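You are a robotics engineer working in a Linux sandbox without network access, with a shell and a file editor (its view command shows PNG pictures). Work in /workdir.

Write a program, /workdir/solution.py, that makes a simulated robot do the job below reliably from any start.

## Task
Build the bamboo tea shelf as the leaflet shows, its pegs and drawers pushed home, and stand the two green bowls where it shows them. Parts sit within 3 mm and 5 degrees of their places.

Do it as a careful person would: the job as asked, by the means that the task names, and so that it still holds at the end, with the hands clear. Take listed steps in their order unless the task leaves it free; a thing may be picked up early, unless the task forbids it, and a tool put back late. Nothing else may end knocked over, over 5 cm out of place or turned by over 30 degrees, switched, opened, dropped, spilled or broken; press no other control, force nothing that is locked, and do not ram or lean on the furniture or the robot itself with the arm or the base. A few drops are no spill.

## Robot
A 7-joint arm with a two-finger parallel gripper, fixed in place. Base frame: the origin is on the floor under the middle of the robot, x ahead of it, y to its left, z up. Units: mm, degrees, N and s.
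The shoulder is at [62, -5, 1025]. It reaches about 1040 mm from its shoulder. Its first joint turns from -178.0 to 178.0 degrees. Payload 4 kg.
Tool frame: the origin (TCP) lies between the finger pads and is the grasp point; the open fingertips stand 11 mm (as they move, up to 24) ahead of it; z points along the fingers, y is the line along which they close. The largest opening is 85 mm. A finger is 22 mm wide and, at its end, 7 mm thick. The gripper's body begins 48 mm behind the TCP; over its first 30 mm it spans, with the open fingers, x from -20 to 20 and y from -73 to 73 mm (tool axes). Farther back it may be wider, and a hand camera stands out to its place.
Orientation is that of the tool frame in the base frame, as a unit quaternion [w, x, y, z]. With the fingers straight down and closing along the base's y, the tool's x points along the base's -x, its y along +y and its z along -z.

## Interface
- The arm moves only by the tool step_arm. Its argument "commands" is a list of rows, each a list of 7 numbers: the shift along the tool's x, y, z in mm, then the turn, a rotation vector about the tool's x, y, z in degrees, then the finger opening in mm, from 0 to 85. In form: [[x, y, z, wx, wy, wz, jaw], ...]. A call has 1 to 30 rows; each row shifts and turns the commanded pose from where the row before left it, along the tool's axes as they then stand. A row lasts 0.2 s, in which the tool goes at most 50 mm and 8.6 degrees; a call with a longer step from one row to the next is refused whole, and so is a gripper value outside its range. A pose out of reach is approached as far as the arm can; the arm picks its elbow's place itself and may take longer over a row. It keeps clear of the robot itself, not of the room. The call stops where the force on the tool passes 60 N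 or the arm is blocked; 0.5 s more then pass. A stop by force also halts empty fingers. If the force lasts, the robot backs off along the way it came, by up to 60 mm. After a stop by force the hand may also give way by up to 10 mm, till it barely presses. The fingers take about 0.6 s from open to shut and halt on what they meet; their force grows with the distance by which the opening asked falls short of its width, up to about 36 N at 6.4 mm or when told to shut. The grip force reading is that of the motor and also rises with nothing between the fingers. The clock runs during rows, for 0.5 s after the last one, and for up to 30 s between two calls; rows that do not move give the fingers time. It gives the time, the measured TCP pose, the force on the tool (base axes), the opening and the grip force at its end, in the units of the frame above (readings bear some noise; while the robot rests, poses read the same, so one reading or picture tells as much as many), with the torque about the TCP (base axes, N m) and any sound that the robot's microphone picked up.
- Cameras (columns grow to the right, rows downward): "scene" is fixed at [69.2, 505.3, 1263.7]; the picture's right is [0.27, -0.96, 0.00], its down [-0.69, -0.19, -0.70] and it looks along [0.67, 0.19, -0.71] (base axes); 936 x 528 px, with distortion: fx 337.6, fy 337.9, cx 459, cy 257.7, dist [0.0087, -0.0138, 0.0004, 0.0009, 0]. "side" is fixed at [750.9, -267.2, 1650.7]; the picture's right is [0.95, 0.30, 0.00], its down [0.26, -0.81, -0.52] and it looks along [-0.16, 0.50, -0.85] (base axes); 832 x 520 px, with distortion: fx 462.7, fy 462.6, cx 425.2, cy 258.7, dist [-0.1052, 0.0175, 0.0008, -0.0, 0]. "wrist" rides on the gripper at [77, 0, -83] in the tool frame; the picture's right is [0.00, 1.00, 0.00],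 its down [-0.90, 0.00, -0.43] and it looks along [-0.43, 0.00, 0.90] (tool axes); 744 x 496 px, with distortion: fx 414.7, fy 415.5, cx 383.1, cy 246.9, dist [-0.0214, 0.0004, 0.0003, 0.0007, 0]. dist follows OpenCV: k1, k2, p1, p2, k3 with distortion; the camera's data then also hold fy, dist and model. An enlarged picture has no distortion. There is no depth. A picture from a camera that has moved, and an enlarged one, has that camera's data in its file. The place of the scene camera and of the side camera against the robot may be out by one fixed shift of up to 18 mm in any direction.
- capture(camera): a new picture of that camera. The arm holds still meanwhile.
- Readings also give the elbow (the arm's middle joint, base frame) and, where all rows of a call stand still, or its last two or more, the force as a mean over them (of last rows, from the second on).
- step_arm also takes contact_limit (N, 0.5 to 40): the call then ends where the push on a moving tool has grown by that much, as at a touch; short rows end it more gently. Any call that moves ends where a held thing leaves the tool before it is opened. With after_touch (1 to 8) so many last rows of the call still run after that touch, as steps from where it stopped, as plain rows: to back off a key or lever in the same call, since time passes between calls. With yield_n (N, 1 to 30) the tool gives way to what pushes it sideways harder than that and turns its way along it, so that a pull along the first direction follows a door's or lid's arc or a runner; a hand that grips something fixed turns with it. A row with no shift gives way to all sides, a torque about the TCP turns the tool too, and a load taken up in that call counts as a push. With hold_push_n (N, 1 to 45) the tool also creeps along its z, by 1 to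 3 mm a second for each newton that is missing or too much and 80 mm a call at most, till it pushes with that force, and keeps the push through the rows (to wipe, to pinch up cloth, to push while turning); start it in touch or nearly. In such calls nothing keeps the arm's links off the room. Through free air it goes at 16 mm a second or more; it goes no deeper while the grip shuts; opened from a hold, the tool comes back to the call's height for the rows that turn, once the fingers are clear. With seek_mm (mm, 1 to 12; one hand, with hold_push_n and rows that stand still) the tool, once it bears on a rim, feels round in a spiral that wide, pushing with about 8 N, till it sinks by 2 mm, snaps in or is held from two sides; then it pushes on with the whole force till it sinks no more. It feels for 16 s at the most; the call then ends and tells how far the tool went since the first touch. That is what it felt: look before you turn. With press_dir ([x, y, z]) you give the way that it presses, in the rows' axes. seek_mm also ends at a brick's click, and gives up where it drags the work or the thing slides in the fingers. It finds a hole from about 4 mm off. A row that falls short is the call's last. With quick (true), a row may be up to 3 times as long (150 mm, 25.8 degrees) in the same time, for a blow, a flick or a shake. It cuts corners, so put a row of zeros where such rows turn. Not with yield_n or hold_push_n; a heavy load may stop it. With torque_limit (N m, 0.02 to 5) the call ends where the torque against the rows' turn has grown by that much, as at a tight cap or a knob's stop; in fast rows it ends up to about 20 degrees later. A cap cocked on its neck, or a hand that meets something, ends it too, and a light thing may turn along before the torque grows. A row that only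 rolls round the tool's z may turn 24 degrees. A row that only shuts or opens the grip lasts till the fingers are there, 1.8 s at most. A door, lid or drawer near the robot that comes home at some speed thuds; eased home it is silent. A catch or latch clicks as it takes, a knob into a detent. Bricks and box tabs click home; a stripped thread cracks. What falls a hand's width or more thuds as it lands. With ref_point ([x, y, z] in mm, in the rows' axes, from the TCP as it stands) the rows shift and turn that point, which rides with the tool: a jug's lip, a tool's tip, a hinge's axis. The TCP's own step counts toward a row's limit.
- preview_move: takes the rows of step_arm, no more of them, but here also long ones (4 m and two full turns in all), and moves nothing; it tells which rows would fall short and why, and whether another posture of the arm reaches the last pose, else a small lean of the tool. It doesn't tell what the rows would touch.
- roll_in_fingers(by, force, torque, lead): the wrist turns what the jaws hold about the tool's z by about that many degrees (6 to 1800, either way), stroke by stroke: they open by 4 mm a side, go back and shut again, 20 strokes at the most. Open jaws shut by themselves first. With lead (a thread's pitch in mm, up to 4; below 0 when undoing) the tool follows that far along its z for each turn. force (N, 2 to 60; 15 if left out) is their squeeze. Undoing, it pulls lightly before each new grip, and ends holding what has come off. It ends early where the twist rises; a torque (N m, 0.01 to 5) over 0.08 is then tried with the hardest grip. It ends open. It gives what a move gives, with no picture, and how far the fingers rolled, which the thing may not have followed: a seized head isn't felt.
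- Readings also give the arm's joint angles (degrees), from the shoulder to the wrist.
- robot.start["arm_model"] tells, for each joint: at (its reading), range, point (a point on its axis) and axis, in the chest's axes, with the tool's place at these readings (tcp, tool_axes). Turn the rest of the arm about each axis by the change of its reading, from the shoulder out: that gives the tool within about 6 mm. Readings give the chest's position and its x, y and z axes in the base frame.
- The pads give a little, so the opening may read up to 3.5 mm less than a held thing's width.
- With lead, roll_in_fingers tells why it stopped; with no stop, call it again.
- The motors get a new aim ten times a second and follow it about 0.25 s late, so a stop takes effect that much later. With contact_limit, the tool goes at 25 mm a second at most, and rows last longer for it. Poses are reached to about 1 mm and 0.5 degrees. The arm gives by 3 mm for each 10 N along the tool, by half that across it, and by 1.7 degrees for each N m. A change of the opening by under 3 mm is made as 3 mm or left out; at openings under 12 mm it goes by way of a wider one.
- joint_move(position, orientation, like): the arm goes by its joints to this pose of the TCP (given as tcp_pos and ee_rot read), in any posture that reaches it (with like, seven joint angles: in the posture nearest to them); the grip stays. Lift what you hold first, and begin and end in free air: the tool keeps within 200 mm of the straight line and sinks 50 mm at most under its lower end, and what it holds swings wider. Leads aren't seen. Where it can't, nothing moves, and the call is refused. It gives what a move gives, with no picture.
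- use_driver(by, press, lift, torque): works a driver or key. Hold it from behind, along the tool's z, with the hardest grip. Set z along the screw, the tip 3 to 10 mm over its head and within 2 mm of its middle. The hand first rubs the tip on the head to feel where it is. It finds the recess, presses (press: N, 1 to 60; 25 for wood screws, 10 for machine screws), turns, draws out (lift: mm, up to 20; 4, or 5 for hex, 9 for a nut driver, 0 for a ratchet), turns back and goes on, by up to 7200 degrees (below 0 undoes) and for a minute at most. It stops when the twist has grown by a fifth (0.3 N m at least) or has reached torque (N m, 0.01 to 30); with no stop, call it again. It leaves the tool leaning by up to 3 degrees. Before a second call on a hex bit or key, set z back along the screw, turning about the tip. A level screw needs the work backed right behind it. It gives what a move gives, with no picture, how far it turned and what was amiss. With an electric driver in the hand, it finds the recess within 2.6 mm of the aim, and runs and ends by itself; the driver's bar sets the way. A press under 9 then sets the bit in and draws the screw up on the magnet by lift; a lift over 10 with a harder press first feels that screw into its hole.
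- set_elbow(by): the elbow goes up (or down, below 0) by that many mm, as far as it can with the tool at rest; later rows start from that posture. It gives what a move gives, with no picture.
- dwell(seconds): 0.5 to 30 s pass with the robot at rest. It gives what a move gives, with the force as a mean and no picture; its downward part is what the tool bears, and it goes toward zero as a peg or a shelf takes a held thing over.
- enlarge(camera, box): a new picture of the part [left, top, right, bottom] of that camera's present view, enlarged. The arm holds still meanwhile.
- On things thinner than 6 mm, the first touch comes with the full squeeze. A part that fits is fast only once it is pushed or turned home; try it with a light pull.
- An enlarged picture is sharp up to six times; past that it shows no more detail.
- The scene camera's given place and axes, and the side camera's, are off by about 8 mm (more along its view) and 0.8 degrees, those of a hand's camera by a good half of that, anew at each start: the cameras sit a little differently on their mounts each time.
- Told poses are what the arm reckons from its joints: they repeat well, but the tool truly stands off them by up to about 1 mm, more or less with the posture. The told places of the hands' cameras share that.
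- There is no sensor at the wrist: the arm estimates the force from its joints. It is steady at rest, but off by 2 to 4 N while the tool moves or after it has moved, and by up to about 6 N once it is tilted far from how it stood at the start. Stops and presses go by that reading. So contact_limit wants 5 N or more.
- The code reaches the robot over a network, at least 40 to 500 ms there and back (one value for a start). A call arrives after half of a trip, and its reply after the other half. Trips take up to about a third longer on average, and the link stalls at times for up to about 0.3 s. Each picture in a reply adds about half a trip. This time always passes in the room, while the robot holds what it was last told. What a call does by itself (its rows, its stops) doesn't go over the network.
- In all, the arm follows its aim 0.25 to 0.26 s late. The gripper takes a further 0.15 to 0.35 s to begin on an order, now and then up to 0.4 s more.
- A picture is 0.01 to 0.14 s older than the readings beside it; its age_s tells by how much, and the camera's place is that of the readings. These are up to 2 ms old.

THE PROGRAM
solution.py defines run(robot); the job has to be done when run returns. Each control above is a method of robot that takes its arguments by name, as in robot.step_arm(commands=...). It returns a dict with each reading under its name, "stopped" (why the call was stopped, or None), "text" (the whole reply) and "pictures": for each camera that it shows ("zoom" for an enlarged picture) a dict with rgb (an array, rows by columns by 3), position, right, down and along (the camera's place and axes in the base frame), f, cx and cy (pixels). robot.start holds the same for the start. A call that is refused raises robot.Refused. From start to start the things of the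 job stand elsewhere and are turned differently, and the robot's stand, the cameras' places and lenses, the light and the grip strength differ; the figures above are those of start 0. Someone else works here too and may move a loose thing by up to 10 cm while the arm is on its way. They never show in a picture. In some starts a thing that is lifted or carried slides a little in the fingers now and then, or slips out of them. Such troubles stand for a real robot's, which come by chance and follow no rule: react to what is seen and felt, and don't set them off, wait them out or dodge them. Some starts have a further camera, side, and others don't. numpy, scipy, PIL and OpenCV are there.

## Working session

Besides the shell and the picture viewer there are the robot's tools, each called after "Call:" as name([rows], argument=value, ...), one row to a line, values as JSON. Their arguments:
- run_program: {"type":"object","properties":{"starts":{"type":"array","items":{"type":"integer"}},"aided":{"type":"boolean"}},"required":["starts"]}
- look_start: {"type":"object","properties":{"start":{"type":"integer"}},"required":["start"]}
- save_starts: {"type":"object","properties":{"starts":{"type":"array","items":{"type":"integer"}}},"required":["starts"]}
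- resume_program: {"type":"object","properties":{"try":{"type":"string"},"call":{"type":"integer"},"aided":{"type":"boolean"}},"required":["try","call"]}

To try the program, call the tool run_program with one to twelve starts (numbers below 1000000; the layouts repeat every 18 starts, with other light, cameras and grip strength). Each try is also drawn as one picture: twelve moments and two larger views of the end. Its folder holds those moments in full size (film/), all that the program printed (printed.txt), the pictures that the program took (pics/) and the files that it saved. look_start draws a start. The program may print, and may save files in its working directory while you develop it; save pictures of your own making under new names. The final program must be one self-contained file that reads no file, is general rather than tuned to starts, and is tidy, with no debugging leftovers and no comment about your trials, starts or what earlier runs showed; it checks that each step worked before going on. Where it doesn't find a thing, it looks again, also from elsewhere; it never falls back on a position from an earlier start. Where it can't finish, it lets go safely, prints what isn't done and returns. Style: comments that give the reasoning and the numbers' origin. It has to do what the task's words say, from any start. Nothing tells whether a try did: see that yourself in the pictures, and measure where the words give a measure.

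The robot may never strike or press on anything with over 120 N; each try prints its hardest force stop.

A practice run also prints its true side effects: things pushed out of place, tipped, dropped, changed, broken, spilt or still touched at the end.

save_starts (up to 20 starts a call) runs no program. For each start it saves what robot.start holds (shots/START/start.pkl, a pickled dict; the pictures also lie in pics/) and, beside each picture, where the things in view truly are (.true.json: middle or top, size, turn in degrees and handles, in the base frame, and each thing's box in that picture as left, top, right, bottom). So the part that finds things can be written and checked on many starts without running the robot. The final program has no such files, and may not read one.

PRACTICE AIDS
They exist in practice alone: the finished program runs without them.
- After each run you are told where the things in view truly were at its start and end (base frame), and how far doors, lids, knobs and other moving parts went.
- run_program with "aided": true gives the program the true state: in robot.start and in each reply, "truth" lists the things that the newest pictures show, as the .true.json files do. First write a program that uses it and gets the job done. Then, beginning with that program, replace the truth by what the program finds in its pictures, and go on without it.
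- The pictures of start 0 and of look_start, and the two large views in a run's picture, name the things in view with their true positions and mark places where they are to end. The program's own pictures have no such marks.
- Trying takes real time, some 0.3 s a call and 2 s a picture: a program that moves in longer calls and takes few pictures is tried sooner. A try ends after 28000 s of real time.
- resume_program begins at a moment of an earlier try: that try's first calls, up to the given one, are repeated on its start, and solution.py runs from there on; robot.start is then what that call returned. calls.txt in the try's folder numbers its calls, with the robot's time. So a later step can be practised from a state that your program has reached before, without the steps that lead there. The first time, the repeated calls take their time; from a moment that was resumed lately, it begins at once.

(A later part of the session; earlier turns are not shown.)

```bash
cd /workdir && wc -l src/*.py dev/*.py && cat src/80_build.py
```

```text
   207 src/10_geometry.py
   241 src/20_kit.py
   367 src/30_vision.py
   225 src/50_arm.py
   238 src/60_job.py
   251 src/70_survey.py
   363 src/80_build.py
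   154 src/90_main.py
    38 dev/base0.py
    93 dev/debug.py
    74 dev/exp1.py
    32 dev/exp2.py
    23 dev/exp3.py
    33 dev/exp4.py
    35 dev/exp5.py
    12 dev/k1.py
    63 dev/lib.py
    13 dev/m1.py
    11 dev/m2.py
    26 dev/m3.py
    29 dev/m4.py
    14 dev/m5.py
    13 dev/m6.py
    14 dev/mont.py
     1 dev/resume.py
    34 dev/t_ba.py
    24 dev/t_find.py
    19 dev/t_leaf.py
    36 dev/t_plan.py
    15 dev/t_plan2.py
    17 dev/t_shelf.py
  2715 total


# ------------------------------------------------------------------ building

# The slots leave 0.5 mm a side, and the arm scatters by as much, so a tenon may need a few tries. These are
# the shifts across its thickness and along its width, where chamfers help.
PECKS = [(0, 0), (0.6, 0), (-0.6, 0), (0, 0), (1.1, 0), (-1.1, 0), (0.3, 1), (-0.3, -1), (1.7, 0), (-1.7, 0),
         (0.8, -1.5), (-0.8, 1.5)]
# Likewise up and sideways for what slides in.
PROBES = [(0, 0), (-1, 0), (1, 0), (-2, 0), (-0.5, 1.5), (-0.5, -1.5), (2, 0)]


class Builder(Scout):
    """Takes the parts and builds them in, checking each by the hand's camera."""

    def __init__(self, robot):
        super().__init__(robot)
        self.working = None    # the tool's pose that the present try is about
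        self.way_out = None    # the shift that gets the hand out of where it is working
        self.source = None     # where the held part was taken from
        self.lying = None      # how high and how tilted the held peg seemed, lying on the board

    # -------------------------------------------------------------- taking and letting go

    def pick(self, thing, plan):
        """Look at a part from two sides, then take it. False if it lies too differently for the plan."""
        arm, grip = self.arm, plan.grip
        twin = inv(thing.pose) @ plan.start
        tool = self.working = plan.start @ grip.tool
        arm.jaw = 85.0
        views = self.looks([backed(tool, 110) @ shift(*side) for side in ((0, 100), (0, -100), (-70, 0), (70, 0))], 1)
        close = [arm.close_up(view, thing.shape, thing.pose) for view in views]
        self.travel(backed(tool, 80), [tool])
        views.append(arm.look())
        if not self.check_loose(views, thing.middle, 140):
            self.working = None
            raise Trouble(f"the {thing.kind}, or something next to it, is not where it was")
        self.refit(thing, close + [arm.close_up(views[-1], thing.shape, thing.pose)], 1.5)
        if thing.kind == "bowl":
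            # Nothing shows how a bowl is turned about its own axis, so that stays as planned.
            thing.pose = thing.pose @ turn(EZ, difference(thing.pose @ twin, plan.start)[5])
        self.source = thing.pose @ twin
        tool = self.source @ grip.tool
        if min(self.room(tool, grip.opening, thing), self.room(tool, grip.width, thing)) < 0.3:
            return False
        arm.jaw = grip.opening
        arm.glide(backed(tool, 60), backed(tool, 40), rest=1)
        self.way_out = -50 * tool[:3, 2]
        if not arm.move(tool, step=5, contact_limit=8):
            if distance(arm.tool, tool)[0] > 3:
                raise Trouble(f"the fingers met something on the way to the {thing.kind}")
            arm.move(backed(arm.aim, 1))
        arm.fingers(0)
        if not grip.feels_right(arm.gap):
            arm.fingers(grip.opening)
            raise Trouble(f"the fingers did not close on the {thing.kind}")
        # Closing, the pads centre the part and turn it square with them.
        off = difference(arm.tool, tool) * (1, 0, 1, 0, 1, 0)
        self.held, self.grip, self.in_hand = thing, grip, small_pose(off) @ inv(grip.tool)
        self.way_out = 40 * EZ
        # One picture tells little about depth. Now the part still lies as it did, so its height and tilt
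        # are known and the picture tells the rest; later it can only have slid down and tilted.
        self.in_hand = self.fit_held(self.picture_of_held()[1], 1.5, 0.05, 0.1)[1]
        arm.glide(raised(arm.aim, 15), step=4)
        arm.glide(raised(arm.aim, 35), step=12)
        self.way_out = None
        return True

    def picture_of_held(self):
        view = self.arm.look()
        return view, self.arm.close_up(view, self.held.shape, view.tool @ self.in_hand)

    def fit_held(self, view, across, down, tilt):
        """Fit the held part, which between the pads can slide across and down, and tilt about the line along
        which they close; a round one turns other ways too. Gives the share of edges seen and its pose."""
        sinking = -view.tool[2, :3]
        pads = shift(z=tip_reach(self.grip.width) - 8) @ turn(EY, np.degrees(np.arctan2(sinking[0], sinking[2])))
        shape = Shape.union([(self.held.shape, inv(pads) @ self.in_hand)])
        other = 2 if self.grip.round else 0.4
        T, share, count = fit(shape, view.tool @ pads, [view], [across, 0.5, down, other, tilt, other], self.others(),
                              max(across, down, 2))
        if count < 15:
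            # The shelf hides it, so the picture says nothing either way.
            return 0.5, self.in_hand
        return share, inv(view.tool) @ T @ inv(pads) @ self.in_hand if share >= 0.5 else self.in_hand

    def look_holding(self):
        """A picture, from which the part's pose in the fingers is found anew: it may have slid."""
        if not self.grip.feels_right(self.arm.gap):
            raise Trouble(f"the {self.held.kind} is not between the pads as it was")
        view, close = self.picture_of_held()
        share, in_hand = self.fit_held(close, 0.05, 3, 2)
        for reach in (5, 12):
            if share < 0.85:
                slid = self.fit_held(close, reach, reach, 2 * reach)
                if slid[0] > share + 0.1:
                    share, in_hand = slid
        if share < 0.5:
            raise Trouble(f"the {self.held.kind} does not show in the fingers as it should")
        self.in_hand = in_hand
        return view

    def carrying(self, T):
        """The tool's pose that puts the held part at T."""
        return T @ inv(self.in_hand)

    def let_go(self):
        arm, thing = self.arm, self.held
        thing.pose = arm.tool @ self.in_hand
        arm.fingers(self.grip.opening)
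        self.held, self.way_out = None, -50 * arm.aim[:3, 2]
        arm.glide(backed(arm.aim, 25), step=8)
        arm.glide(backed(arm.aim, 55), rest=1)
        self.way_out = None

    def set_down(self, goal):
        """Stand the held part on a free spot."""
        self.working = self.carrying(goal)
        self.travel(raised(self.working, 35), [self.working])
        self.in_hand = self.fit_held(self.arm.look(), 3, 5, 8)[1]
        self.way_out = 40 * EZ
        self.arm.move(raised(self.carrying(goal), 12), raised(self.carrying(goal), -6), step=3, contact_limit=6)
        self.let_go()

    def at_shelf(self, point):
        x, y, _ = apply(inv(self.plinth.pose), point)
        return abs(x) < 160 and abs(y) < 70

    def fetch(self, step):
        """Take a part for a step, with a grip that lets it be built in."""
        goal = self.plinth.pose @ step.place
        for _ in range(6):
            loose = [t for t in self.things if t.kind == step.kind and t.place is None and not t.lost]
            plans = [(t, *Planner(self, t).plan(goal, step.approach)) for t in loose]
            plans = [p for p in plans if p[1]]
            if not plans:
                raise Trouble(f"no {step.kind} can be taken")
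            # One that lies on or against the shelf would be in the way of the others.
            thing, plan, last = min(plans, key=lambda p: p[1].cost - 5 * self.at_shelf(p[0].middle))
            if self.pick(thing, plan):
                if last:
                    # From here on the part's axes are those that it will have in the shelf.
                    twin = inv(plan.goal) @ goal
                    self.in_hand, self.source = self.in_hand @ twin, self.source @ twin
                    return
                self.set_down(plan.goal)
        raise Trouble(f"no {step.kind} could be taken")

    # -------------------------------------------------------------- putting in

    def home(self, step, views):
        """Where the part has to go, as the pictures show the parts that take it."""
        base = [t for t in self.built() if t.kind in step.base]
        along = 1.7 if step.kind == "peg" else 0.7
        T, _ = self.fit_built(base, views, [along, 0.7, 0.5, 0.05, 0.05, 0.3], 2.5, self.sway)
        home = T @ leaning(step.kind, step.place, self.sway)
        if self.lying is not None:
            height, tilt = self.lying
            home = raised(home, self.site(step)[2, 3] + height - home[2, 3]) @ turn(EY, tilt)
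        return home

    def lay_peg(self, step):
        """Lay the held peg on the short board, behind its tenon. Pictures tell its height and tilt less well
        than the hole asks, so note how high and how tilted it seems when it lies flat."""
        arm, tool = self.arm, self.carrying(self.site(step) @ shift(50))
        if min(self.room(raised(tool, up), arm.gap) for up in (0, 10, 20)) < 0.7:
            return
        self.travel(raised(tool, 35), [tool])
        self.way_out = 35 * EZ
        arm.glide(raised(tool, 14), step=8)
        arm.move(raised(tool, -4), step=2, rest=1, contact_limit=6)
        off = difference(self.site(step), self.look_holding().tool @ self.in_hand)
        if abs(off[2]) < 2.5 and abs(off[4]) < 4:
            self.lying = off[2], off[4]
        arm.glide(raised(arm.aim, 35), step=8)
        self.way_out = None

    def place(self, step):
        arm, thing, home, self.lying = self.arm, self.held, self.site(step), None
        self.working = self.carrying(home @ step.out(step.short))
        # From higher up and to the side, the held part does not hide its place.
        base = np.vstack([apply(t.pose, t.shape.points) for t in self.built() if t.kind in step.base])
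        base = base[np.argsort(np.linalg.norm(base - home[:3, 3], axis=1))[:400:2]]
        sides = ((0, -60, 75), (0, 40, 75), (0, 0, 75), (0, 110, 195))
        tools = [shift(*self.plinth.pose[:3, :3] @ side) @ self.carrying(home @ step.hover) for side in sides]
        views = self.looks(sorted(tools, key=lambda T: self.in_sight(T, arm.gap, base) < 0.08), 1, self.look_holding)
        if views:
            self.fit_shelf(views, 6)
        if step.kind == "peg":
            self.lay_peg(step)
        home = self.site(step)
        self.travel(raised(self.carrying(home @ step.hover), 30), [self.carrying(home @ step.out(step.short))])
        self.look_holding()
        self.way_out = 30 * EZ
        if not arm.move(raised(self.carrying(home @ step.hover), 2 * step.level), step=5, rest=1, contact_limit=7):
            raise Trouble(f"the {thing.kind} met something on the way to its place")
        self.way_out = home[:3, :3] @ step.way * -(step.engage - step.short + 12)
        if not (self.slide_in if step.level else self.lower_in)(step, views):
            raise Trouble(f"the {thing.kind} does not go in")
        thing.place = step.place
        self.let_go()

    def against_home(self, step):
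        """The held part's pose in the axes of its home, by a new picture of both."""
        view = self.look_holding()
        self.fit_shelf([view], 5 if step.level else 1.5)
        return inv(self.home(step, [view])) @ view.tool @ self.in_hand

    def lower_in(self, step, views):
        arm, shape = self.arm, self.held.shape
        for count, nudge in enumerate(PECKS):
            if count % 3 == 0:
                arm.glide(raised(arm.aim, 9 * (count > 0)), rest=1)
                seen = views + [self.look_holding()]
                self.fit_shelf(seen, 2.5)
                home = self.home(step, seen)
            aim = home @ shift(*nudge)
            arm.glide(self.carrying(aim @ step.out(step.engage + 4)), step=4)
            arm.move(self.carrying(aim @ step.out(-3)), step=2, contact_limit=6)
            height = difference(home, arm.tool @ self.in_hand)[2]
            if height < 4.5:
                if step.engage:
                    # 3 mm of the arm's give are about 10 N.
                    arm.move(raised(arm.aim, -3), step=1, rest=1)
                    arm.move(raised(arm.aim, 3), step=1.5, rest=1)
                # A board that rests on a tenon with one end sinks at the fingers all the same.
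                if apply(self.against_home(step), shape.corners)[:, 2].max() < shape.hi[2] + 4.5:
                    return True
                height -= 8
            arm.glide(raised(arm.aim, max(3, step.engage + 4 - height)), step=3)
        return False

    def slide_in(self, step, views):
        """The shelf would move before the arm feels it, so a picture has to show that the part has entered."""
        arm = self.arm
        # A peg that brushes the board takes the upper frame along by up to 10 mm before it slides.
        rock = 9 * (step.kind == "peg")
        for up, aside in PROBES:
            seen = views + [self.look_holding()]
            self.fit_shelf(seen, 3)
            aim = self.home(step, seen) @ shift(*(up * EZ + aside * np.cross(EZ, step.way)))
            before, inside = aim @ step.out(step.engage + 5), aim @ step.out(step.engage - 7 - rock)
            path = [inside]
            if step.kind == "drawer":
                # One corner goes in first, 3 mm clear of its upright, and is then brought up against
                # that, which leaves the other corner all the play.
                skew = shift(51.5, 28) @ turn(EZ, 5) @ shift(-51.5, -28)
                before = before @ shift(-3) @ skew
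                path = [inside @ shift(-3) @ skew, inside @ shift(1) @ skew, inside @ shift(1), inside]
            arm.move(self.carrying(before), step=2, rest=1, contact_limit=6)
            arm.move(*map(self.carrying, path), step=1.5, twist=1, rest=1, contact_limit=8)
            if -self.against_home(step)[:3, 3] @ step.way < step.engage - 3.5:
                arm.move(self.carrying(aim @ step.out(step.short - rock / 2)), step=2, rest=1, contact_limit=8)
                if -self.against_home(step)[:3, 3] @ step.way < step.engage - 11:
                    return True
            depth = difference(aim @ step.hover, arm.aim @ self.in_hand)[:3] @ step.way
            arm.glide(shift(*aim[:3, :3] @ step.way * -depth) @ arm.aim, step=3)
            arm.glide(raised(arm.aim, 2), rest=1)
            views = []
        return False

    # -------------------------------------------------------------- checking and pushing home

    def look_at(self, step):
        """Two pictures of a part's place, from in front of the shelf and from two sides."""
        point = apply(step.place, SHAPES[step.kind].middle)
        front = point + (0, -60 - 30 * (step.kind == "drawer"), 0)
        self.arm.jaw = 85.0
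        return self.looks([aimed(self.plinth.pose, at, yaw, tilt, way) for way in (130, 190) for at, yaw, tilt in (
            (front, 90, 0), (front, 270, 0), (point, 180, 30), (front, 120, 20), (front, 240, 20), (point, 0, 0))], 2)

    def way_left(self, thing, step, views):
        """How far a part has yet to be pushed; None if it does not show at its place, nor on its way in."""
        home = self.plinth.pose @ step.place
        ways = range(-10 * (step.kind == "peg"), step.engage - 5, 5) if step.level else [0]
        starts = [home @ shift(*(-by * step.way)) for by in ways]
        fits = [fit(thing.shape, T, views, [2, 2, 1, 1.5, 1.5, 2], self.others(thing), 3.5) for T in starts]
        T, share, count = max(fits, key=lambda f: f[1] * f[2] / (f[2] + 10))
        off = difference(home, T)
        left = -off[:3] @ step.way if step.level else 0.0
        askew = np.linalg.norm(off[3:5] if thing.kind == "bowl" else off[3:])
        # The task allows 3 mm and 5 degrees; what is only part way in has more play.
        if share < 0.5 or np.linalg.norm(off[:3] + left * step.way) > 2.7 + 0.08 * abs(left) or askew > 4.5 + 0.2 * abs(left):
            return None
        thing.pose = T
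        return left

    def easiest(self, options, *leave_out):
        """Of some (pose, stations) for the tool, the one that is easiest for the arm."""
        costs = self.awkward(np.array([tool for tool, _ in options]))
        costs = [c + self.tight(*option, *leave_out) if c < 6 else np.inf for c, option in zip(costs, options)]
        if not np.isfinite(min(costs)):
            raise Trouble("the hand finds no room to push")
        self.working = options[np.argmin(costs)][0]
        return self.working

    def squeeze_peg(self, step, left):
        """Pinch the peg's head and the tenon together over the shaft. So the frame bears none of the push, and
        if it leans, it is set upright."""
        arm, opening = self.arm, float(np.clip(37 + 2 * left, 53, 85))
        options = []
        for yaw, tilt in itertools.product((90, 270), (0, 10, -10, 20, -20)):
            # The head's end and the tenon's far face will be 25 mm apart; the shaft is 8 mm high.
            tips = shift(-2.5, 0, 10.5 + 4 * np.sin(np.radians(abs(tilt)))) @ turn(EZ, yaw) @ turn(EY, tilt) @ DOWN
            tool = self.plinth.pose @ step.place @ backed(tips, tip_reach(opening))
            options.append((tool, [(backed(tool, way), opening) for way in (0, 40)]))
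        tool = self.easiest(options, *[t for t in self.built() if t.kind == "peg"])
        arm.jaw = opening
        self.travel(backed(tool, 40), [tool])
        self.way_out = -40 * tool[:3, 2]
        if not arm.move(tool, step=3, contact_limit=6):
            raise Trouble("the fingers met something on the way to the peg")
        # The fingertips reach further as they close, so the hand backs off by as much.
        for gap in np.linspace(opening, 25, int((opening - 25) / 6) + 2)[1:]:
            arm.jaw = gap
            arm.move(backed(tool, tip_reach(gap) - tip_reach(opening)), rest=1)
        arm.fingers(0)
        arm.fingers(max(arm.gap, 25) + 12)
        arm.glide(backed(arm.aim, 45), step=10)
        self.way_out = None

    def push_drawer(self, drawer, step, left, further):
        """Push the knob with the shut fingers, to where it is when the drawer's front is flush."""
        arm, home = self.arm, self.plinth.pose @ step.place
        options = []
        for tilt, roll in itertools.product(range(10, 60, 10), (0, 90, 180, 270)):
            tool = turn(EX, tilt) @ turn(EZ, roll) @ DOWN
            points = apply(tool, hand_points(0))
            lowest = points[:, 2].min()
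            front = points[(np.abs(points[:, 0]) < 7) & (points[:, 2] < lowest + 14)]
            lead = front[front[:, 1].argmax()]
            tool = home @ shift(0, further - 45 - lead[1], 21 - lead[2]) @ tool
            start = shift(*home[:3, 1] * -(left + further + 8)) @ tool
            options.append((tool, [(tool, 0), (start, 0), (raised(start, 50), 0)]))
        tool = self.easiest(options, drawer)
        start = shift(*home[:3, 1] * -(left + further + 8)) @ tool
        arm.jaw = 0.0
        self.travel(raised(start, 50), [start, tool])
        self.way_out = home[:3, :3] @ (0, -25, 25)
        if not arm.move(start, step=5, contact_limit=7):
            raise Trouble("the fingers met something on the way to the drawer")
        arm.move(tool, step=2, rest=1, contact_limit=10)
        arm.glide(shift(*home[:3, 1] * -25) @ arm.aim, step=6)
        arm.glide(raised(arm.aim, 50))
        self.way_out = None

    def settle(self, thing, step):
        """See that a part is at its place, and push a peg or a drawer till it is home."""
        for pushes in range(5):
            left = self.way_left(thing, step, self.register([self.arm.look()], 5)) if step.engage and not step.level else None
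            if left is None:
                left = self.way_left(thing, step, self.register(self.look_at(step), 5))
            if left is None:
                thing.place = None
                raise Trouble(f"the {thing.kind} is not at its place")
            if not step.level or (-1.9 < left < 1.2 and pushes):
                return
            if thing.kind == "peg":
                self.squeeze_peg(step, left)
            else:
                # The plinth's back rail stops a drawer 1 mm past flush.
                self.push_drawer(thing, step, left, 1.0 + 0.7 * pushes)
        raise Trouble(f"the {thing.kind} does not go home")
```

```bash
cd /workdir && cat src/10_geometry.py src/20_kit.py
```

```text
import collections
import contextlib
import functools
import itertools

import cv2
import numpy as np
from scipy import ndimage
from scipy.spatial import ConvexHull, cKDTree
from scipy.spatial.transform import Rotation

# ------------------------------------------------------------------ poses
# A pose is a 4 x 4 matrix; lengths are mm, angles degrees.

EX, EY, EZ = np.eye(3)


def unit(v):
    v = np.asarray(v, float)
    return v / np.maximum(np.linalg.norm(v, axis=-1, keepdims=True), 1e-12)


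def pose(rot=None, at=(0, 0, 0)):
    T = np.eye(4)
    if rot is not None:
        T[:3, :3] = rot
    T[:3, 3] = at
    return T


def shift(x=0.0, y=0.0, z=0.0):
    return pose(None, (x, y, z))


def turn(axis, degrees):
    return pose(Rotation.from_rotvec(unit(axis) * np.radians(degrees)).as_matrix())


def raised(T, height):
    return shift(z=height) @ T


def backed(T, way):
    return T @ shift(z=-way)


def inv(T):
    return pose(T[:3, :3].T, -T[:3, :3].T @ T[:3, 3])


def apply(T, points):
    return np.asarray(points, float) @ T[:3, :3].T + T[:3, 3]


def rotvec(R):
    return np.degrees(Rotation.from_matrix(R[:3, :3]).as_rotvec())


def small_pose(d):
    """The pose of a shift d[:3] and a rotation vector d[3:]."""
    return pose(Rotation.from_rotvec(np.radians(d[3:])).as_matrix(), d[:3])


def difference(A, B):
    """Shift and rotation vector that lead from pose A to pose B, in A's axes."""
    D = inv(A) @ B
    return np.r_[D[:3, 3], rotvec(D)]


def distance(A, B):
    d = difference(A, B)
    return np.linalg.norm(d[:3]), np.linalg.norm(d[3:])


def blend(path, step):
    """The poses of a path, with more between them so that they lie a step (or a quarter as many degrees) apart."""
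    poses = [path[0]]
    for A, B in zip(path, path[1:]):
        d = difference(A, B)
        count = int(max(np.linalg.norm(d[:3]), 4 * np.linalg.norm(d[3:])) / step) + 1
        poses += [A @ small_pose(d * (i + 1) / count) for i in range(count)]
    return poses


def heading(v):
    return np.degrees(np.arctan2(v[1], v[0]))


def lean(T):
    """The angle between a pose's z axis and the vertical."""
    return np.degrees(np.arccos(np.clip(T[2, 2], -1, 1)))


def wrap(degrees):
    return (degrees + 180) % 360 - 180


# ------------------------------------------------------------------ shapes

def box(x0, x1, y0, y1, z0, z1):
    return np.array(list(itertools.product((x0, x1), (y0, y1), (z0, z1))), float)


def prism(outline, axis, lo, hi):
    """A convex outline, given in the two other axes, drawn out along an axis."""
    return np.vstack([np.insert(np.array(outline, float), axis, end, axis=1) for end in (lo, hi)])


def ring(radius, level, axis=2, centre=(0, 0), sides=32):
    a = np.arange(sides) * 2 * np.pi / sides
    flat = np.c_[np.cos(a), np.sin(a)] * radius + centre
    return np.insert(flat, axis, level, axis=1)


def slotted(x0, x1, y0, y1, z0, z1, slots, y_mid, width, length):
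    """A board with through slots across it at the x places `slots`, as boxes."""
    a, b = y_mid - length / 2, y_mid + length / 2
    cuts = [x0] + [x + s * width / 2 for x in slots for s in (-1, 1)] + [x1]
    return [box(x0, x1, y0, a, z0, z1), box(x0, x1, b, y1, z0, z1)] + [
        box(lo, hi, a, b, z0, z1) for lo, hi in zip(cuts[::2], cuts[1::2])]


class Shape:
    """A rigid thing as a union of convex pieces, each with a colour.

    It knows the points along its visible edges (for fitting it to pictures),
    which sight lines it blocks and how near a point is to it.
    """

    def __init__(self, pieces, spacing=2.0, circles=()):
        self.colours = [c for c, _ in pieces]
        self.pieces = [np.asarray(v, float) for _, v in pieces]
        self.corners = np.vstack(self.pieces)
        self.lo, self.hi = self.corners.min(0), self.corners.max(0)
        self.middle = (self.lo + self.hi) / 2
        self.radius = np.linalg.norm(self.corners - self.middle, axis=1).max()
        hulls = [ConvexHull(v) for v in self.pieces]
        self.planes = [np.unique(np.round(h.equations, 6), axis=0) for h in hulls]
        if spacing:
            self._sample_edges(hulls, spacing, circles)

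    def _sample_edges(self, hulls, spacing, circles):
        rows = []
        for hull in hulls:
            for i, simplex in enumerate(hull.simplices):
                for k, j in enumerate(hull.neighbors[i]):
                    n1, n2 = hull.equations[i, :3], hull.equations[j, :3]
                    if j < i or n1 @ n2 > 0.9999:
                        continue
                    a, b = hull.points[np.delete(simplex, k)]
                    count = max(1, int(np.linalg.norm(b - a) / spacing))
                    for t in (np.arange(count) + 0.5) / count:
                        rows.append(np.r_[a + t * (b - a), unit(b - a), n1, n2])
        rows = np.array(rows)
        # Seams between pieces are no edges: round a true edge the solid fills
        # clearly less, or clearly more, than half a circle.
        a = (np.arange(24) + 0.5) * np.pi / 12
        u, v = rows[:, 6:9], np.cross(rows[:, 3:6], rows[:, 6:9])
        probes = rows[:, None, :3] + 0.2 * (np.cos(a)[:, None] * u[:, None] + np.sin(a)[:, None] * v[:, None])
        filled = (self.gap(probes.reshape(-1, 3)) < 0).reshape(len(rows), -1).mean(1)
        # The facets of a round piece show only where they form its outline.
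        facet = (np.sum(rows[:, 6:9] * rows[:, 9:12], 1) > 0.9) & (filled < 0.55)
        keep = facet | (filled < 0.42) | ((filled > 0.58) & (filled < 0.95))
        rows, facet, hollow = rows[keep], facet[keep], filled[keep] > 0.58
        # Sharp edges are eased by about half a millimetre, so they show a little inside the corner.
        rows[:, :3] -= 0.12 * (rows[:, 6:9] + rows[:, 9:12]) * ~(facet | hollow)[:, None]
        for circle in circles:
            along = unit(np.roll(circle, -1, 0) - np.roll(circle, 1, 0))
            rows = np.vstack([rows, np.c_[circle, along, np.zeros((len(circle), 6))]])
            facet, hollow = (np.r_[flag, np.zeros(len(circle), bool)] for flag in (facet, hollow))
        self.points, self.along = rows[:, :3], rows[:, 3:6]
        self.normal_a, self.normal_b = rows[:, 6:9], rows[:, 9:12]
        self.facet, self.hollow = facet, hollow

    @staticmethod
    def union(placed):
        """One shape out of several, each at a pose."""
        whole = Shape([(c, apply(T, v)) for shape, T in placed for c, v in zip(shape.colours, shape.pieces)], 0)
        whole.points = np.vstack([apply(T, shape.points) for shape, T in placed])
        for name in ("along", "normal_a", "normal_b"):
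            setattr(whole, name, np.vstack([getattr(shape, name) @ T[:3, :3].T for shape, T in placed]))
        for name in ("facet", "hollow"):
            setattr(whole, name, np.concatenate([getattr(shape, name) for shape, _ in placed]))
        return whole

    def gap(self, points):
        """How far points lie outside (below 0: inside); near corners it errs low."""
        return np.min([(points @ p[:, :3].T + p[:, 3]).max(1) for p in self.planes], axis=0)

    def blocks(self, points, eye, grow=-0.2):
        """Which of the lines from points to the eye pass through the shape."""
        rays = eye - points
        t = np.clip(np.sum((self.middle - points) * rays, 1) / np.sum(rays * rays, 1), 0, 1)
        near = np.linalg.norm(points + t[:, None] * rays - self.middle, axis=1) < self.radius + 2 * max(grow, 0)
        hit = np.zeros(len(points), bool)
        if not near.any():
            return hit
        points, rays = points[near], rays[near]
        for p in self.planes:
            height, rate = points @ p[:, :3].T + p[:, 3] - grow, rays @ p[:, :3].T
            rate = np.where(np.abs(rate) < 1e-9, 1e-9, rate)
            cross = -height / rate
            enter = np.where(rate < 0, cross, 0).max(1).clip(0)
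            leave = np.where(rate > 0, cross, 1).min(1)
            hit[near] |= enter < leave
        return hit

# ------------------------------------------------------------------ the kit
# Sizes are measured on the parts; places are taken from the leaflet's drawings.
# Each part's frame is the shelf's as it is built: x to the right seen from the
# front, y to the back, z up, with the origin on the face that the part rests on.

BAMBOO, WALNUT, GREEN, BRASS, GREY, PRINT = range(6)

SLOT_W, SLOT_L = 11.0, 31.0
LOW_X = (-115.0, 0.0, 115.0)      # the short uprights along the plinth
TALL_X = (-90.0, 30.0)            # the tall uprights along the long board
ROW_Y = 10.0                      # the row of slots, behind the plinth's middle
SHEET = turn(EX, 60.5)            # the leaflet's sheet, which leans back on its stand


def tenon(z_root, z_end):
    """A 30 x 10 mm tenon, its two narrow sides chamfered at the end."""
    z_bevel = z_end - np.sign(z_end - z_root) * 1.5
    return prism([(-15, z_root), (15, z_root), (15, z_bevel), (13.5, z_end), (-13.5, z_end), (-15, z_bevel)], 0, -5, 5)


def coloured(colour, pieces):
    return [(colour, piece) for piece in pieces]


def knob(radius_a, y_a, radius_b, y_b):
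    return np.vstack([ring(r, y, 1, (0, 22.5), 16) for r, y in ((radius_a, y_a), (radius_b, y_b))])


SHAPES = {
    "plinth": Shape(coloured(WALNUT, slotted(-138, 138, -45, 45, 0, 20, LOW_X, ROW_Y, SLOT_W, SLOT_L)
                             + [box(-138, 138, 39, 45, 20, 30)]), 3.0),
    "short upright": Shape(coloured(BAMBOO, [box(-5, 5, -28, 28, 0, 44), tenon(0, -9), tenon(44, 53)])),
    "tall upright": Shape(coloured(BAMBOO, [
        box(-5, 5, -28, 28, 0, 70), tenon(0, -9), box(-5, 5, -15, 15, 70, 79.5),
        box(-5, 5, -15, -4.7, 79.5, 89.3), box(-5, 5, 4.7, 15, 79.5, 89.3), tenon(89.3, 100)])),
    "long board": Shape(coloured(BAMBOO, slotted(-130, 130, -28, 28, 0, 10, sorted(LOW_X + TALL_X), 0, SLOT_W, SLOT_L)), 3.0),
    "short board": Shape(coloured(BAMBOO, slotted(-88, 88, -28, 28, 0, 10, (-60, 60), 0, SLOT_W, SLOT_L)), 3.0),
    "peg": Shape(coloured(WALNUT, [
        box(-15, 0, -8, 8, 0, 17),
        prism([(0, -4), (26, -4), (32, -2.5), (32, 2.5), (26, 4), (0, 4)], 2, 0, 8)]), 1.0),
    "drawer": Shape([(WALNUT, box(-51.5, 51.5, -28, -23, 3, 43))] + coloured(BAMBOO, [
        box(-51.5, 51.5, -28, 28, 0, 3), box(-51.5, 51.5, 24.5, 28, 3, 42),
        box(-51.5, -48, -23, 24.5, 3, 42), box(48, 51.5, -23, 24.5, 3, 42)]) + coloured(BRASS, [
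        knob(4, -28, 4, -33), knob(4, -33, 7, -36), knob(7, -36, 7, -45)])),
    "bowl": Shape(coloured(GREEN, [np.vstack([ring(15.5, 0), ring(15.5, 4)]), np.vstack([ring(15.5, 4), ring(25, 32)])]),
                  circles=[ring(22.5, 32, sides=48)]),
    # The two grey boards that the parts come on; each has its origin on the table under its middle.
    "rack": Shape(coloured(GREY, [box(-130, 130, -145, 145, 0, 8), box(-111, 111, -19, 39, 8, 18)]), 4.0),
    "mat": Shape(coloured(GREY, [box(-135, 135, -145, 145, 0, 8)]), 4.0),
    # The leaflet with its stand, the origin in the middle of its lower edge. It is found by its largest
    # drawing, the shelf from above.
    "leaflet": Shape(coloured(PRINT, [prism([(0, 0), (151, 267), (195, 267), (195, 0)], 0, -212, 212)]), 0),
    "drawing": Shape([(colour, apply(SHEET, piece)) for colour, piece in (
        (WALNUT, box(8, 191, 18, 78, -0.6, 0)), (BAMBOO, box(13.5, 185.5, 36, 73.5, 0, 0.6)),
        (GREEN, box(70, 90, 45, 65, 0, 0.3)))], 3.0, [apply(SHEET, ring(16.5, 0.7, centre=(x, 55))) for x in (79.5, 158)]),
}
FIXTURES = ("rack", "mat", "leaflet")

# How many of each there are, the large ones first: what they cover need not be searched again.
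LOOSE = {"long board": 1, "short board": 1, "tall upright": 2, "drawer": 2, "short upright": 3, "bowl": 2, "peg": 2}

SAME = np.eye(4)


def flipped(height):
    return shift(z=height) @ turn(EX, 180)


# The turns after which a part looks and fits the same.
TWINS = {
    "short upright": [a @ b for a in (SAME, turn(EZ, 180)) for b in (SAME, flipped(44))],
    "tall upright": [SAME, turn(EZ, 180)],
    "long board": [SAME, flipped(10)],
    "short board": [a @ b for a in (SAME, turn(EZ, 180)) for b in (SAME, flipped(10))],
    "bowl": [turn(EZ, a) for a in range(0, 360, 15)],
}

# The ways in which a part can lie: first as it is built, then as it may come to rest after a fall.
RESTS = {
    "short upright": [SAME, turn(EY, 90)],
    "tall upright": [SAME, turn(EY, 90)],
    "peg": [SAME, turn(EX, 90), turn(EX, -90), turn(EX, 180), turn(EY, -90)],
    "drawer": [SAME, turn(EX, -90), turn(EX, 180), turn(EY, 90), turn(EY, -90)],
    "bowl": [SAME, turn(EX, 180), turn(EX, 71)],
}

# Of these, the ways in which it stands firmly enough to be set down.
STAGE_RESTS = {**RESTS, "short upright": [turn(EY, 90)], "tall upright": [turn(EY, 90)]}

# A fallen part may also lean on something.
TILTS = [turn(axis, angle) for angle in (15, -15, 35, -35) for axis in (EX, EY)]

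# Where a part can be set down to be taken anew: the parts of the grey boards that are flat.
SPOTS = {"rack": [(x, y) for x in (-65, 0, 65) for y in (-84, 92)], "mat": [(75, y) for y in (-80, 0, 80)]}


class Step:
    """A part's place in the shelf's axes and its way into it.

    way: the direction in which it goes home, in its own axes.
    engage: how far from home it first meets the parts of the kinds `base`.
    short: how far from home the fingers let go of it; it is pushed from there.
    """

    def __init__(self, kind, place, base, engage, way=-EZ, short=0.0):
        self.kind, self.place, self.base = kind, place, base
        self.engage, self.way, self.short = engage, way, short
        self.level = way[2] == 0
        # A part that slides in is held just above the surface that it will rest on: a peg has 1.3 mm of
        # play in height, a drawer 2 mm.
        self.lift = shift(z=0.6 * self.level)
        self.hover = self.out(engage + (6 if self.level else 13))
        self.approach = [raised(self.hover, 30), self.hover, self.out(short)]

    def out(self, by):
        """The part's pose that far short of home, in the axes that it has at home."""
        return self.lift @ shift(*(-by * self.way))


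def leaning(kind, place, sway):
    """A place in the shelf's axes with the upper frame swayed along the shelf. The joints' play lets the tall
    uprights (70 mm high, 10 thick) tip on their shoulders till the short board is about 10 mm over."""
    if kind == "tall upright":
        return raised(place, abs(sway) / 14) @ turn(EY, np.degrees(sway / 70))
    return shift(sway * (place[2, 3] - 74) / 70, 0, abs(sway) / 7) @ place if place[2, 3] > 100 else place


# The leaflet's steps 2 to 8; in step 1 the plinth stays where it lies.
STEPS = (
    [Step("short upright", shift(x, ROW_Y, 20), ["plinth"], 9) for x in LOW_X]
    + [Step("long board", shift(0, ROW_Y, 64), ["short upright"], 9)]
    + [Step("tall upright", shift(x, ROW_Y, 74), ["long board"], 9) for x in TALL_X]
    + [Step("short board", shift(-30, ROW_Y, 144), ["tall upright"], 30)]
    + [Step("peg", shift(x, ROW_Y, 154) @ turn(EZ, yaw), ["tall upright", "short board"], 32, EX, 2)
       for x, yaw in ((-95, 0), (35, 180))]
    + [Step("drawer", shift(x, ROW_Y, 20), ["short upright", "long board"], 56, EY, 40) for x in (-57.5, 57.5)]
    + [Step("bowl", shift(x, ROW_Y, z), ["plinth"], 0) for x, z in ((88, 74), (-30, 154))])


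# ------------------------------------------------------------------ the hand

CAMERA_IN_TOOL = pose(np.array([[0, 1, 0], [-0.903, 0, -0.429], [-0.429, 0, 0.903]]).T, (77, 0, -83.3))


def tip_reach(gap):
    """How far the fingertips stand ahead of the TCP: 11 mm open, 24 mm nearly shut,
    on the arc of the fingers' 57 mm links."""
    return np.sqrt(57.15 ** 2 - (gap / 2 - 5.4) ** 2) - 33.0


def finger_pieces(gap):
    """Each finger's pad, its carrier, and its linkage. The linkage's outer joint swings on a 32 mm link, so the
    hand, 146 mm wide there when open, is still 126 mm wide when shut."""
    g, tip = gap / 2, tip_reach(gap)
    swing = np.radians(33.7) - np.arcsin((g - 5.4) / 57.15)
    y, z = 30.6 + 31.7 * np.cos(swing), -83.5 + 31.7 * np.sin(swing)
    one = [box(-11, 11, g, g + 7, tip - 38, tip),
           prism([(g + 7, tip - 3), (g + 12, tip - 7), (g + 17, tip - 34), (g + 30, tip - 46), (g + 30, tip - 58),
                  (g + 1, tip - 52), (g + 1, tip - 38)], 0, -11, 11),
           prism([(g + 2, tip - 46), (g + 8, tip - 39), (g + 32, tip - 49), (y + 9, z + 4), (y + 9, z - 6),
                  (38, -100), (8, -100)], 0, -20, 20)]
    return one + [piece * (1, -1, 1) for piece in one]


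@functools.lru_cache(64)
def finger_shape(gap):
    return Shape(coloured(GREY, finger_pieces(gap)), 0)


def skin(pieces, spacing):
    """Points about `spacing` apart all over the surfaces of convex pieces."""
    points = []
    for piece in pieces:
        for a, b, c in piece[ConvexHull(piece).simplices]:
            n = int(max(np.linalg.norm(b - a), np.linalg.norm(c - a), np.linalg.norm(c - b)) / spacing) + 1
            i, j = np.nonzero(np.add.outer(np.arange(n + 1), np.arange(n + 1)) <= n)
            points.append(a + np.outer(i / n, b - a) + np.outer(j / n, c - a))
    points = np.vstack(points)
    return points[np.unique(np.round(points / (0.7 * spacing)), axis=0, return_index=True)[1]]


# The gripper's body, the wrist behind it, and the hand camera on its bracket.
HAND_BODY = skin([box(-20, 20, -40, 40, -80, -48), np.vstack([ring(40, -78, sides=12), ring(50, -310, sides=12)]),
                  box(45, 110, -25, 25, -125, -68), box(30, 90, -48, 48, -205, -135)], 10)


@functools.lru_cache(None)
def hand_points(gap):
    """Points on the whole hand with the fingers that far open, in the tool's axes."""
    pieces = finger_pieces(gap)
    return np.vstack([skin(pieces[0::3], 3.5), skin(pieces[1::3], 5), skin(pieces[2::3], 9), HAND_BODY])


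# Where the pads may bear on a part: the point between them, the axis along which they close, the width
# there, how far the fingertips may reach past the point (the best first), and a cost against other pinches.
PINCHES = {
    "short upright": [((0, 0, 32), EY, 56, (12, 3, -2, -6), 0)],
    "tall upright": [((0, 0, 58), EY, 56, (12, 3, -2, -6), 0)],
    "long board": [((x, 0, 5), EY, 56, (9, 4) if x else (4, 1), abs(x) / 25) for x in (0, -20, 20, -40, 40)],
    "short board": [((x, 0, 5), EY, 56, (8, 4), abs(x) / 25) for x in (0, -20, 20, -40, 40)],
    "peg": [((-12, 0, 8.5), EY, 16, (4.5, 2, -1), 0), ((-7.5, 0, 8.5), EY, 16, (4.5, 1, -2, -4), 0.5),
            ((-7.5, 0, 8.5), EZ, 17, (5, 1, -3), 0.5), ((-7.5, 0, 8.5), EX, 15, (-2,), 3),
            ((14, 0, 4), EY, 8, (2, 0), 3), ((14, 0, 4), EZ, 8, (2, 0), 3)],
    "drawer": [((0, -42, 22.5), EX, 14, (9, 6), 0.5)]
    + [((x, -25.5, 34), EY, 5, (10, 5), 0) for x in (-28, 28)]
    + [((x, -9, 34), EX, 3.5, (10, 5), 0.2) for x in (-49.75, 49.75)]
    + [((x, 0, 28), EY, 56, (12, 4), 0.2) for x in (-22, 22)],
    "bowl": [((0, 0, 30), EY, 49.5, (12, 8), 0)],
}


class Grip:
    """A pose of the tool in a part's axes, with the part's width between the pads."""

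    def __init__(self, kind, tool, width, opening, cost):
        self.kind, self.tool, self.width, self.opening, self.cost = kind, tool, width, opening, cost
        self.round = kind == "bowl" or (kind, width) == ("drawer", 14)

    def feels_right(self, gap):
        """The pads give by up to 3.5 mm, and empty fingers shut to 0."""
        return max(self.width - 4, 1.5) < gap < self.width + 3

    def fits(self):
        """Whether only the pads touch the part, and the open hand gets on and off it."""
        def room(way, gap):
            return SHAPES[self.kind].gap(apply(backed(self.tool, way), hand_points(round(gap)))).min()
        return room(0, self.width + 3) > 0.5 and all(room(way, self.opening) > 1.5 for way in (0, 12, 25))


@functools.lru_cache(None)
def grips(kind):
    """Every pinch from every side, ten degrees apart, with the camera one way round or the other."""
    found = []
    for point, axis, width, depths, cost in PINCHES[kind]:
        for angle, y, (rank, depth) in itertools.product(range(0, 360, 10), (axis, -axis), enumerate(depths)):
            z = apply(turn(axis, angle), np.roll(axis, 1))
            tool = pose(np.c_[np.cross(y, z), y, z], point + z * (depth - tip_reach(width)))
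            # The fingers open by 17 mm more than the width; by 9 mm where there is no room for that.
            found += [Grip(kind, tool, width, width + extra, cost + 0.5 * rank + (extra < 10)) for extra in (17, 9)]
    return found
```

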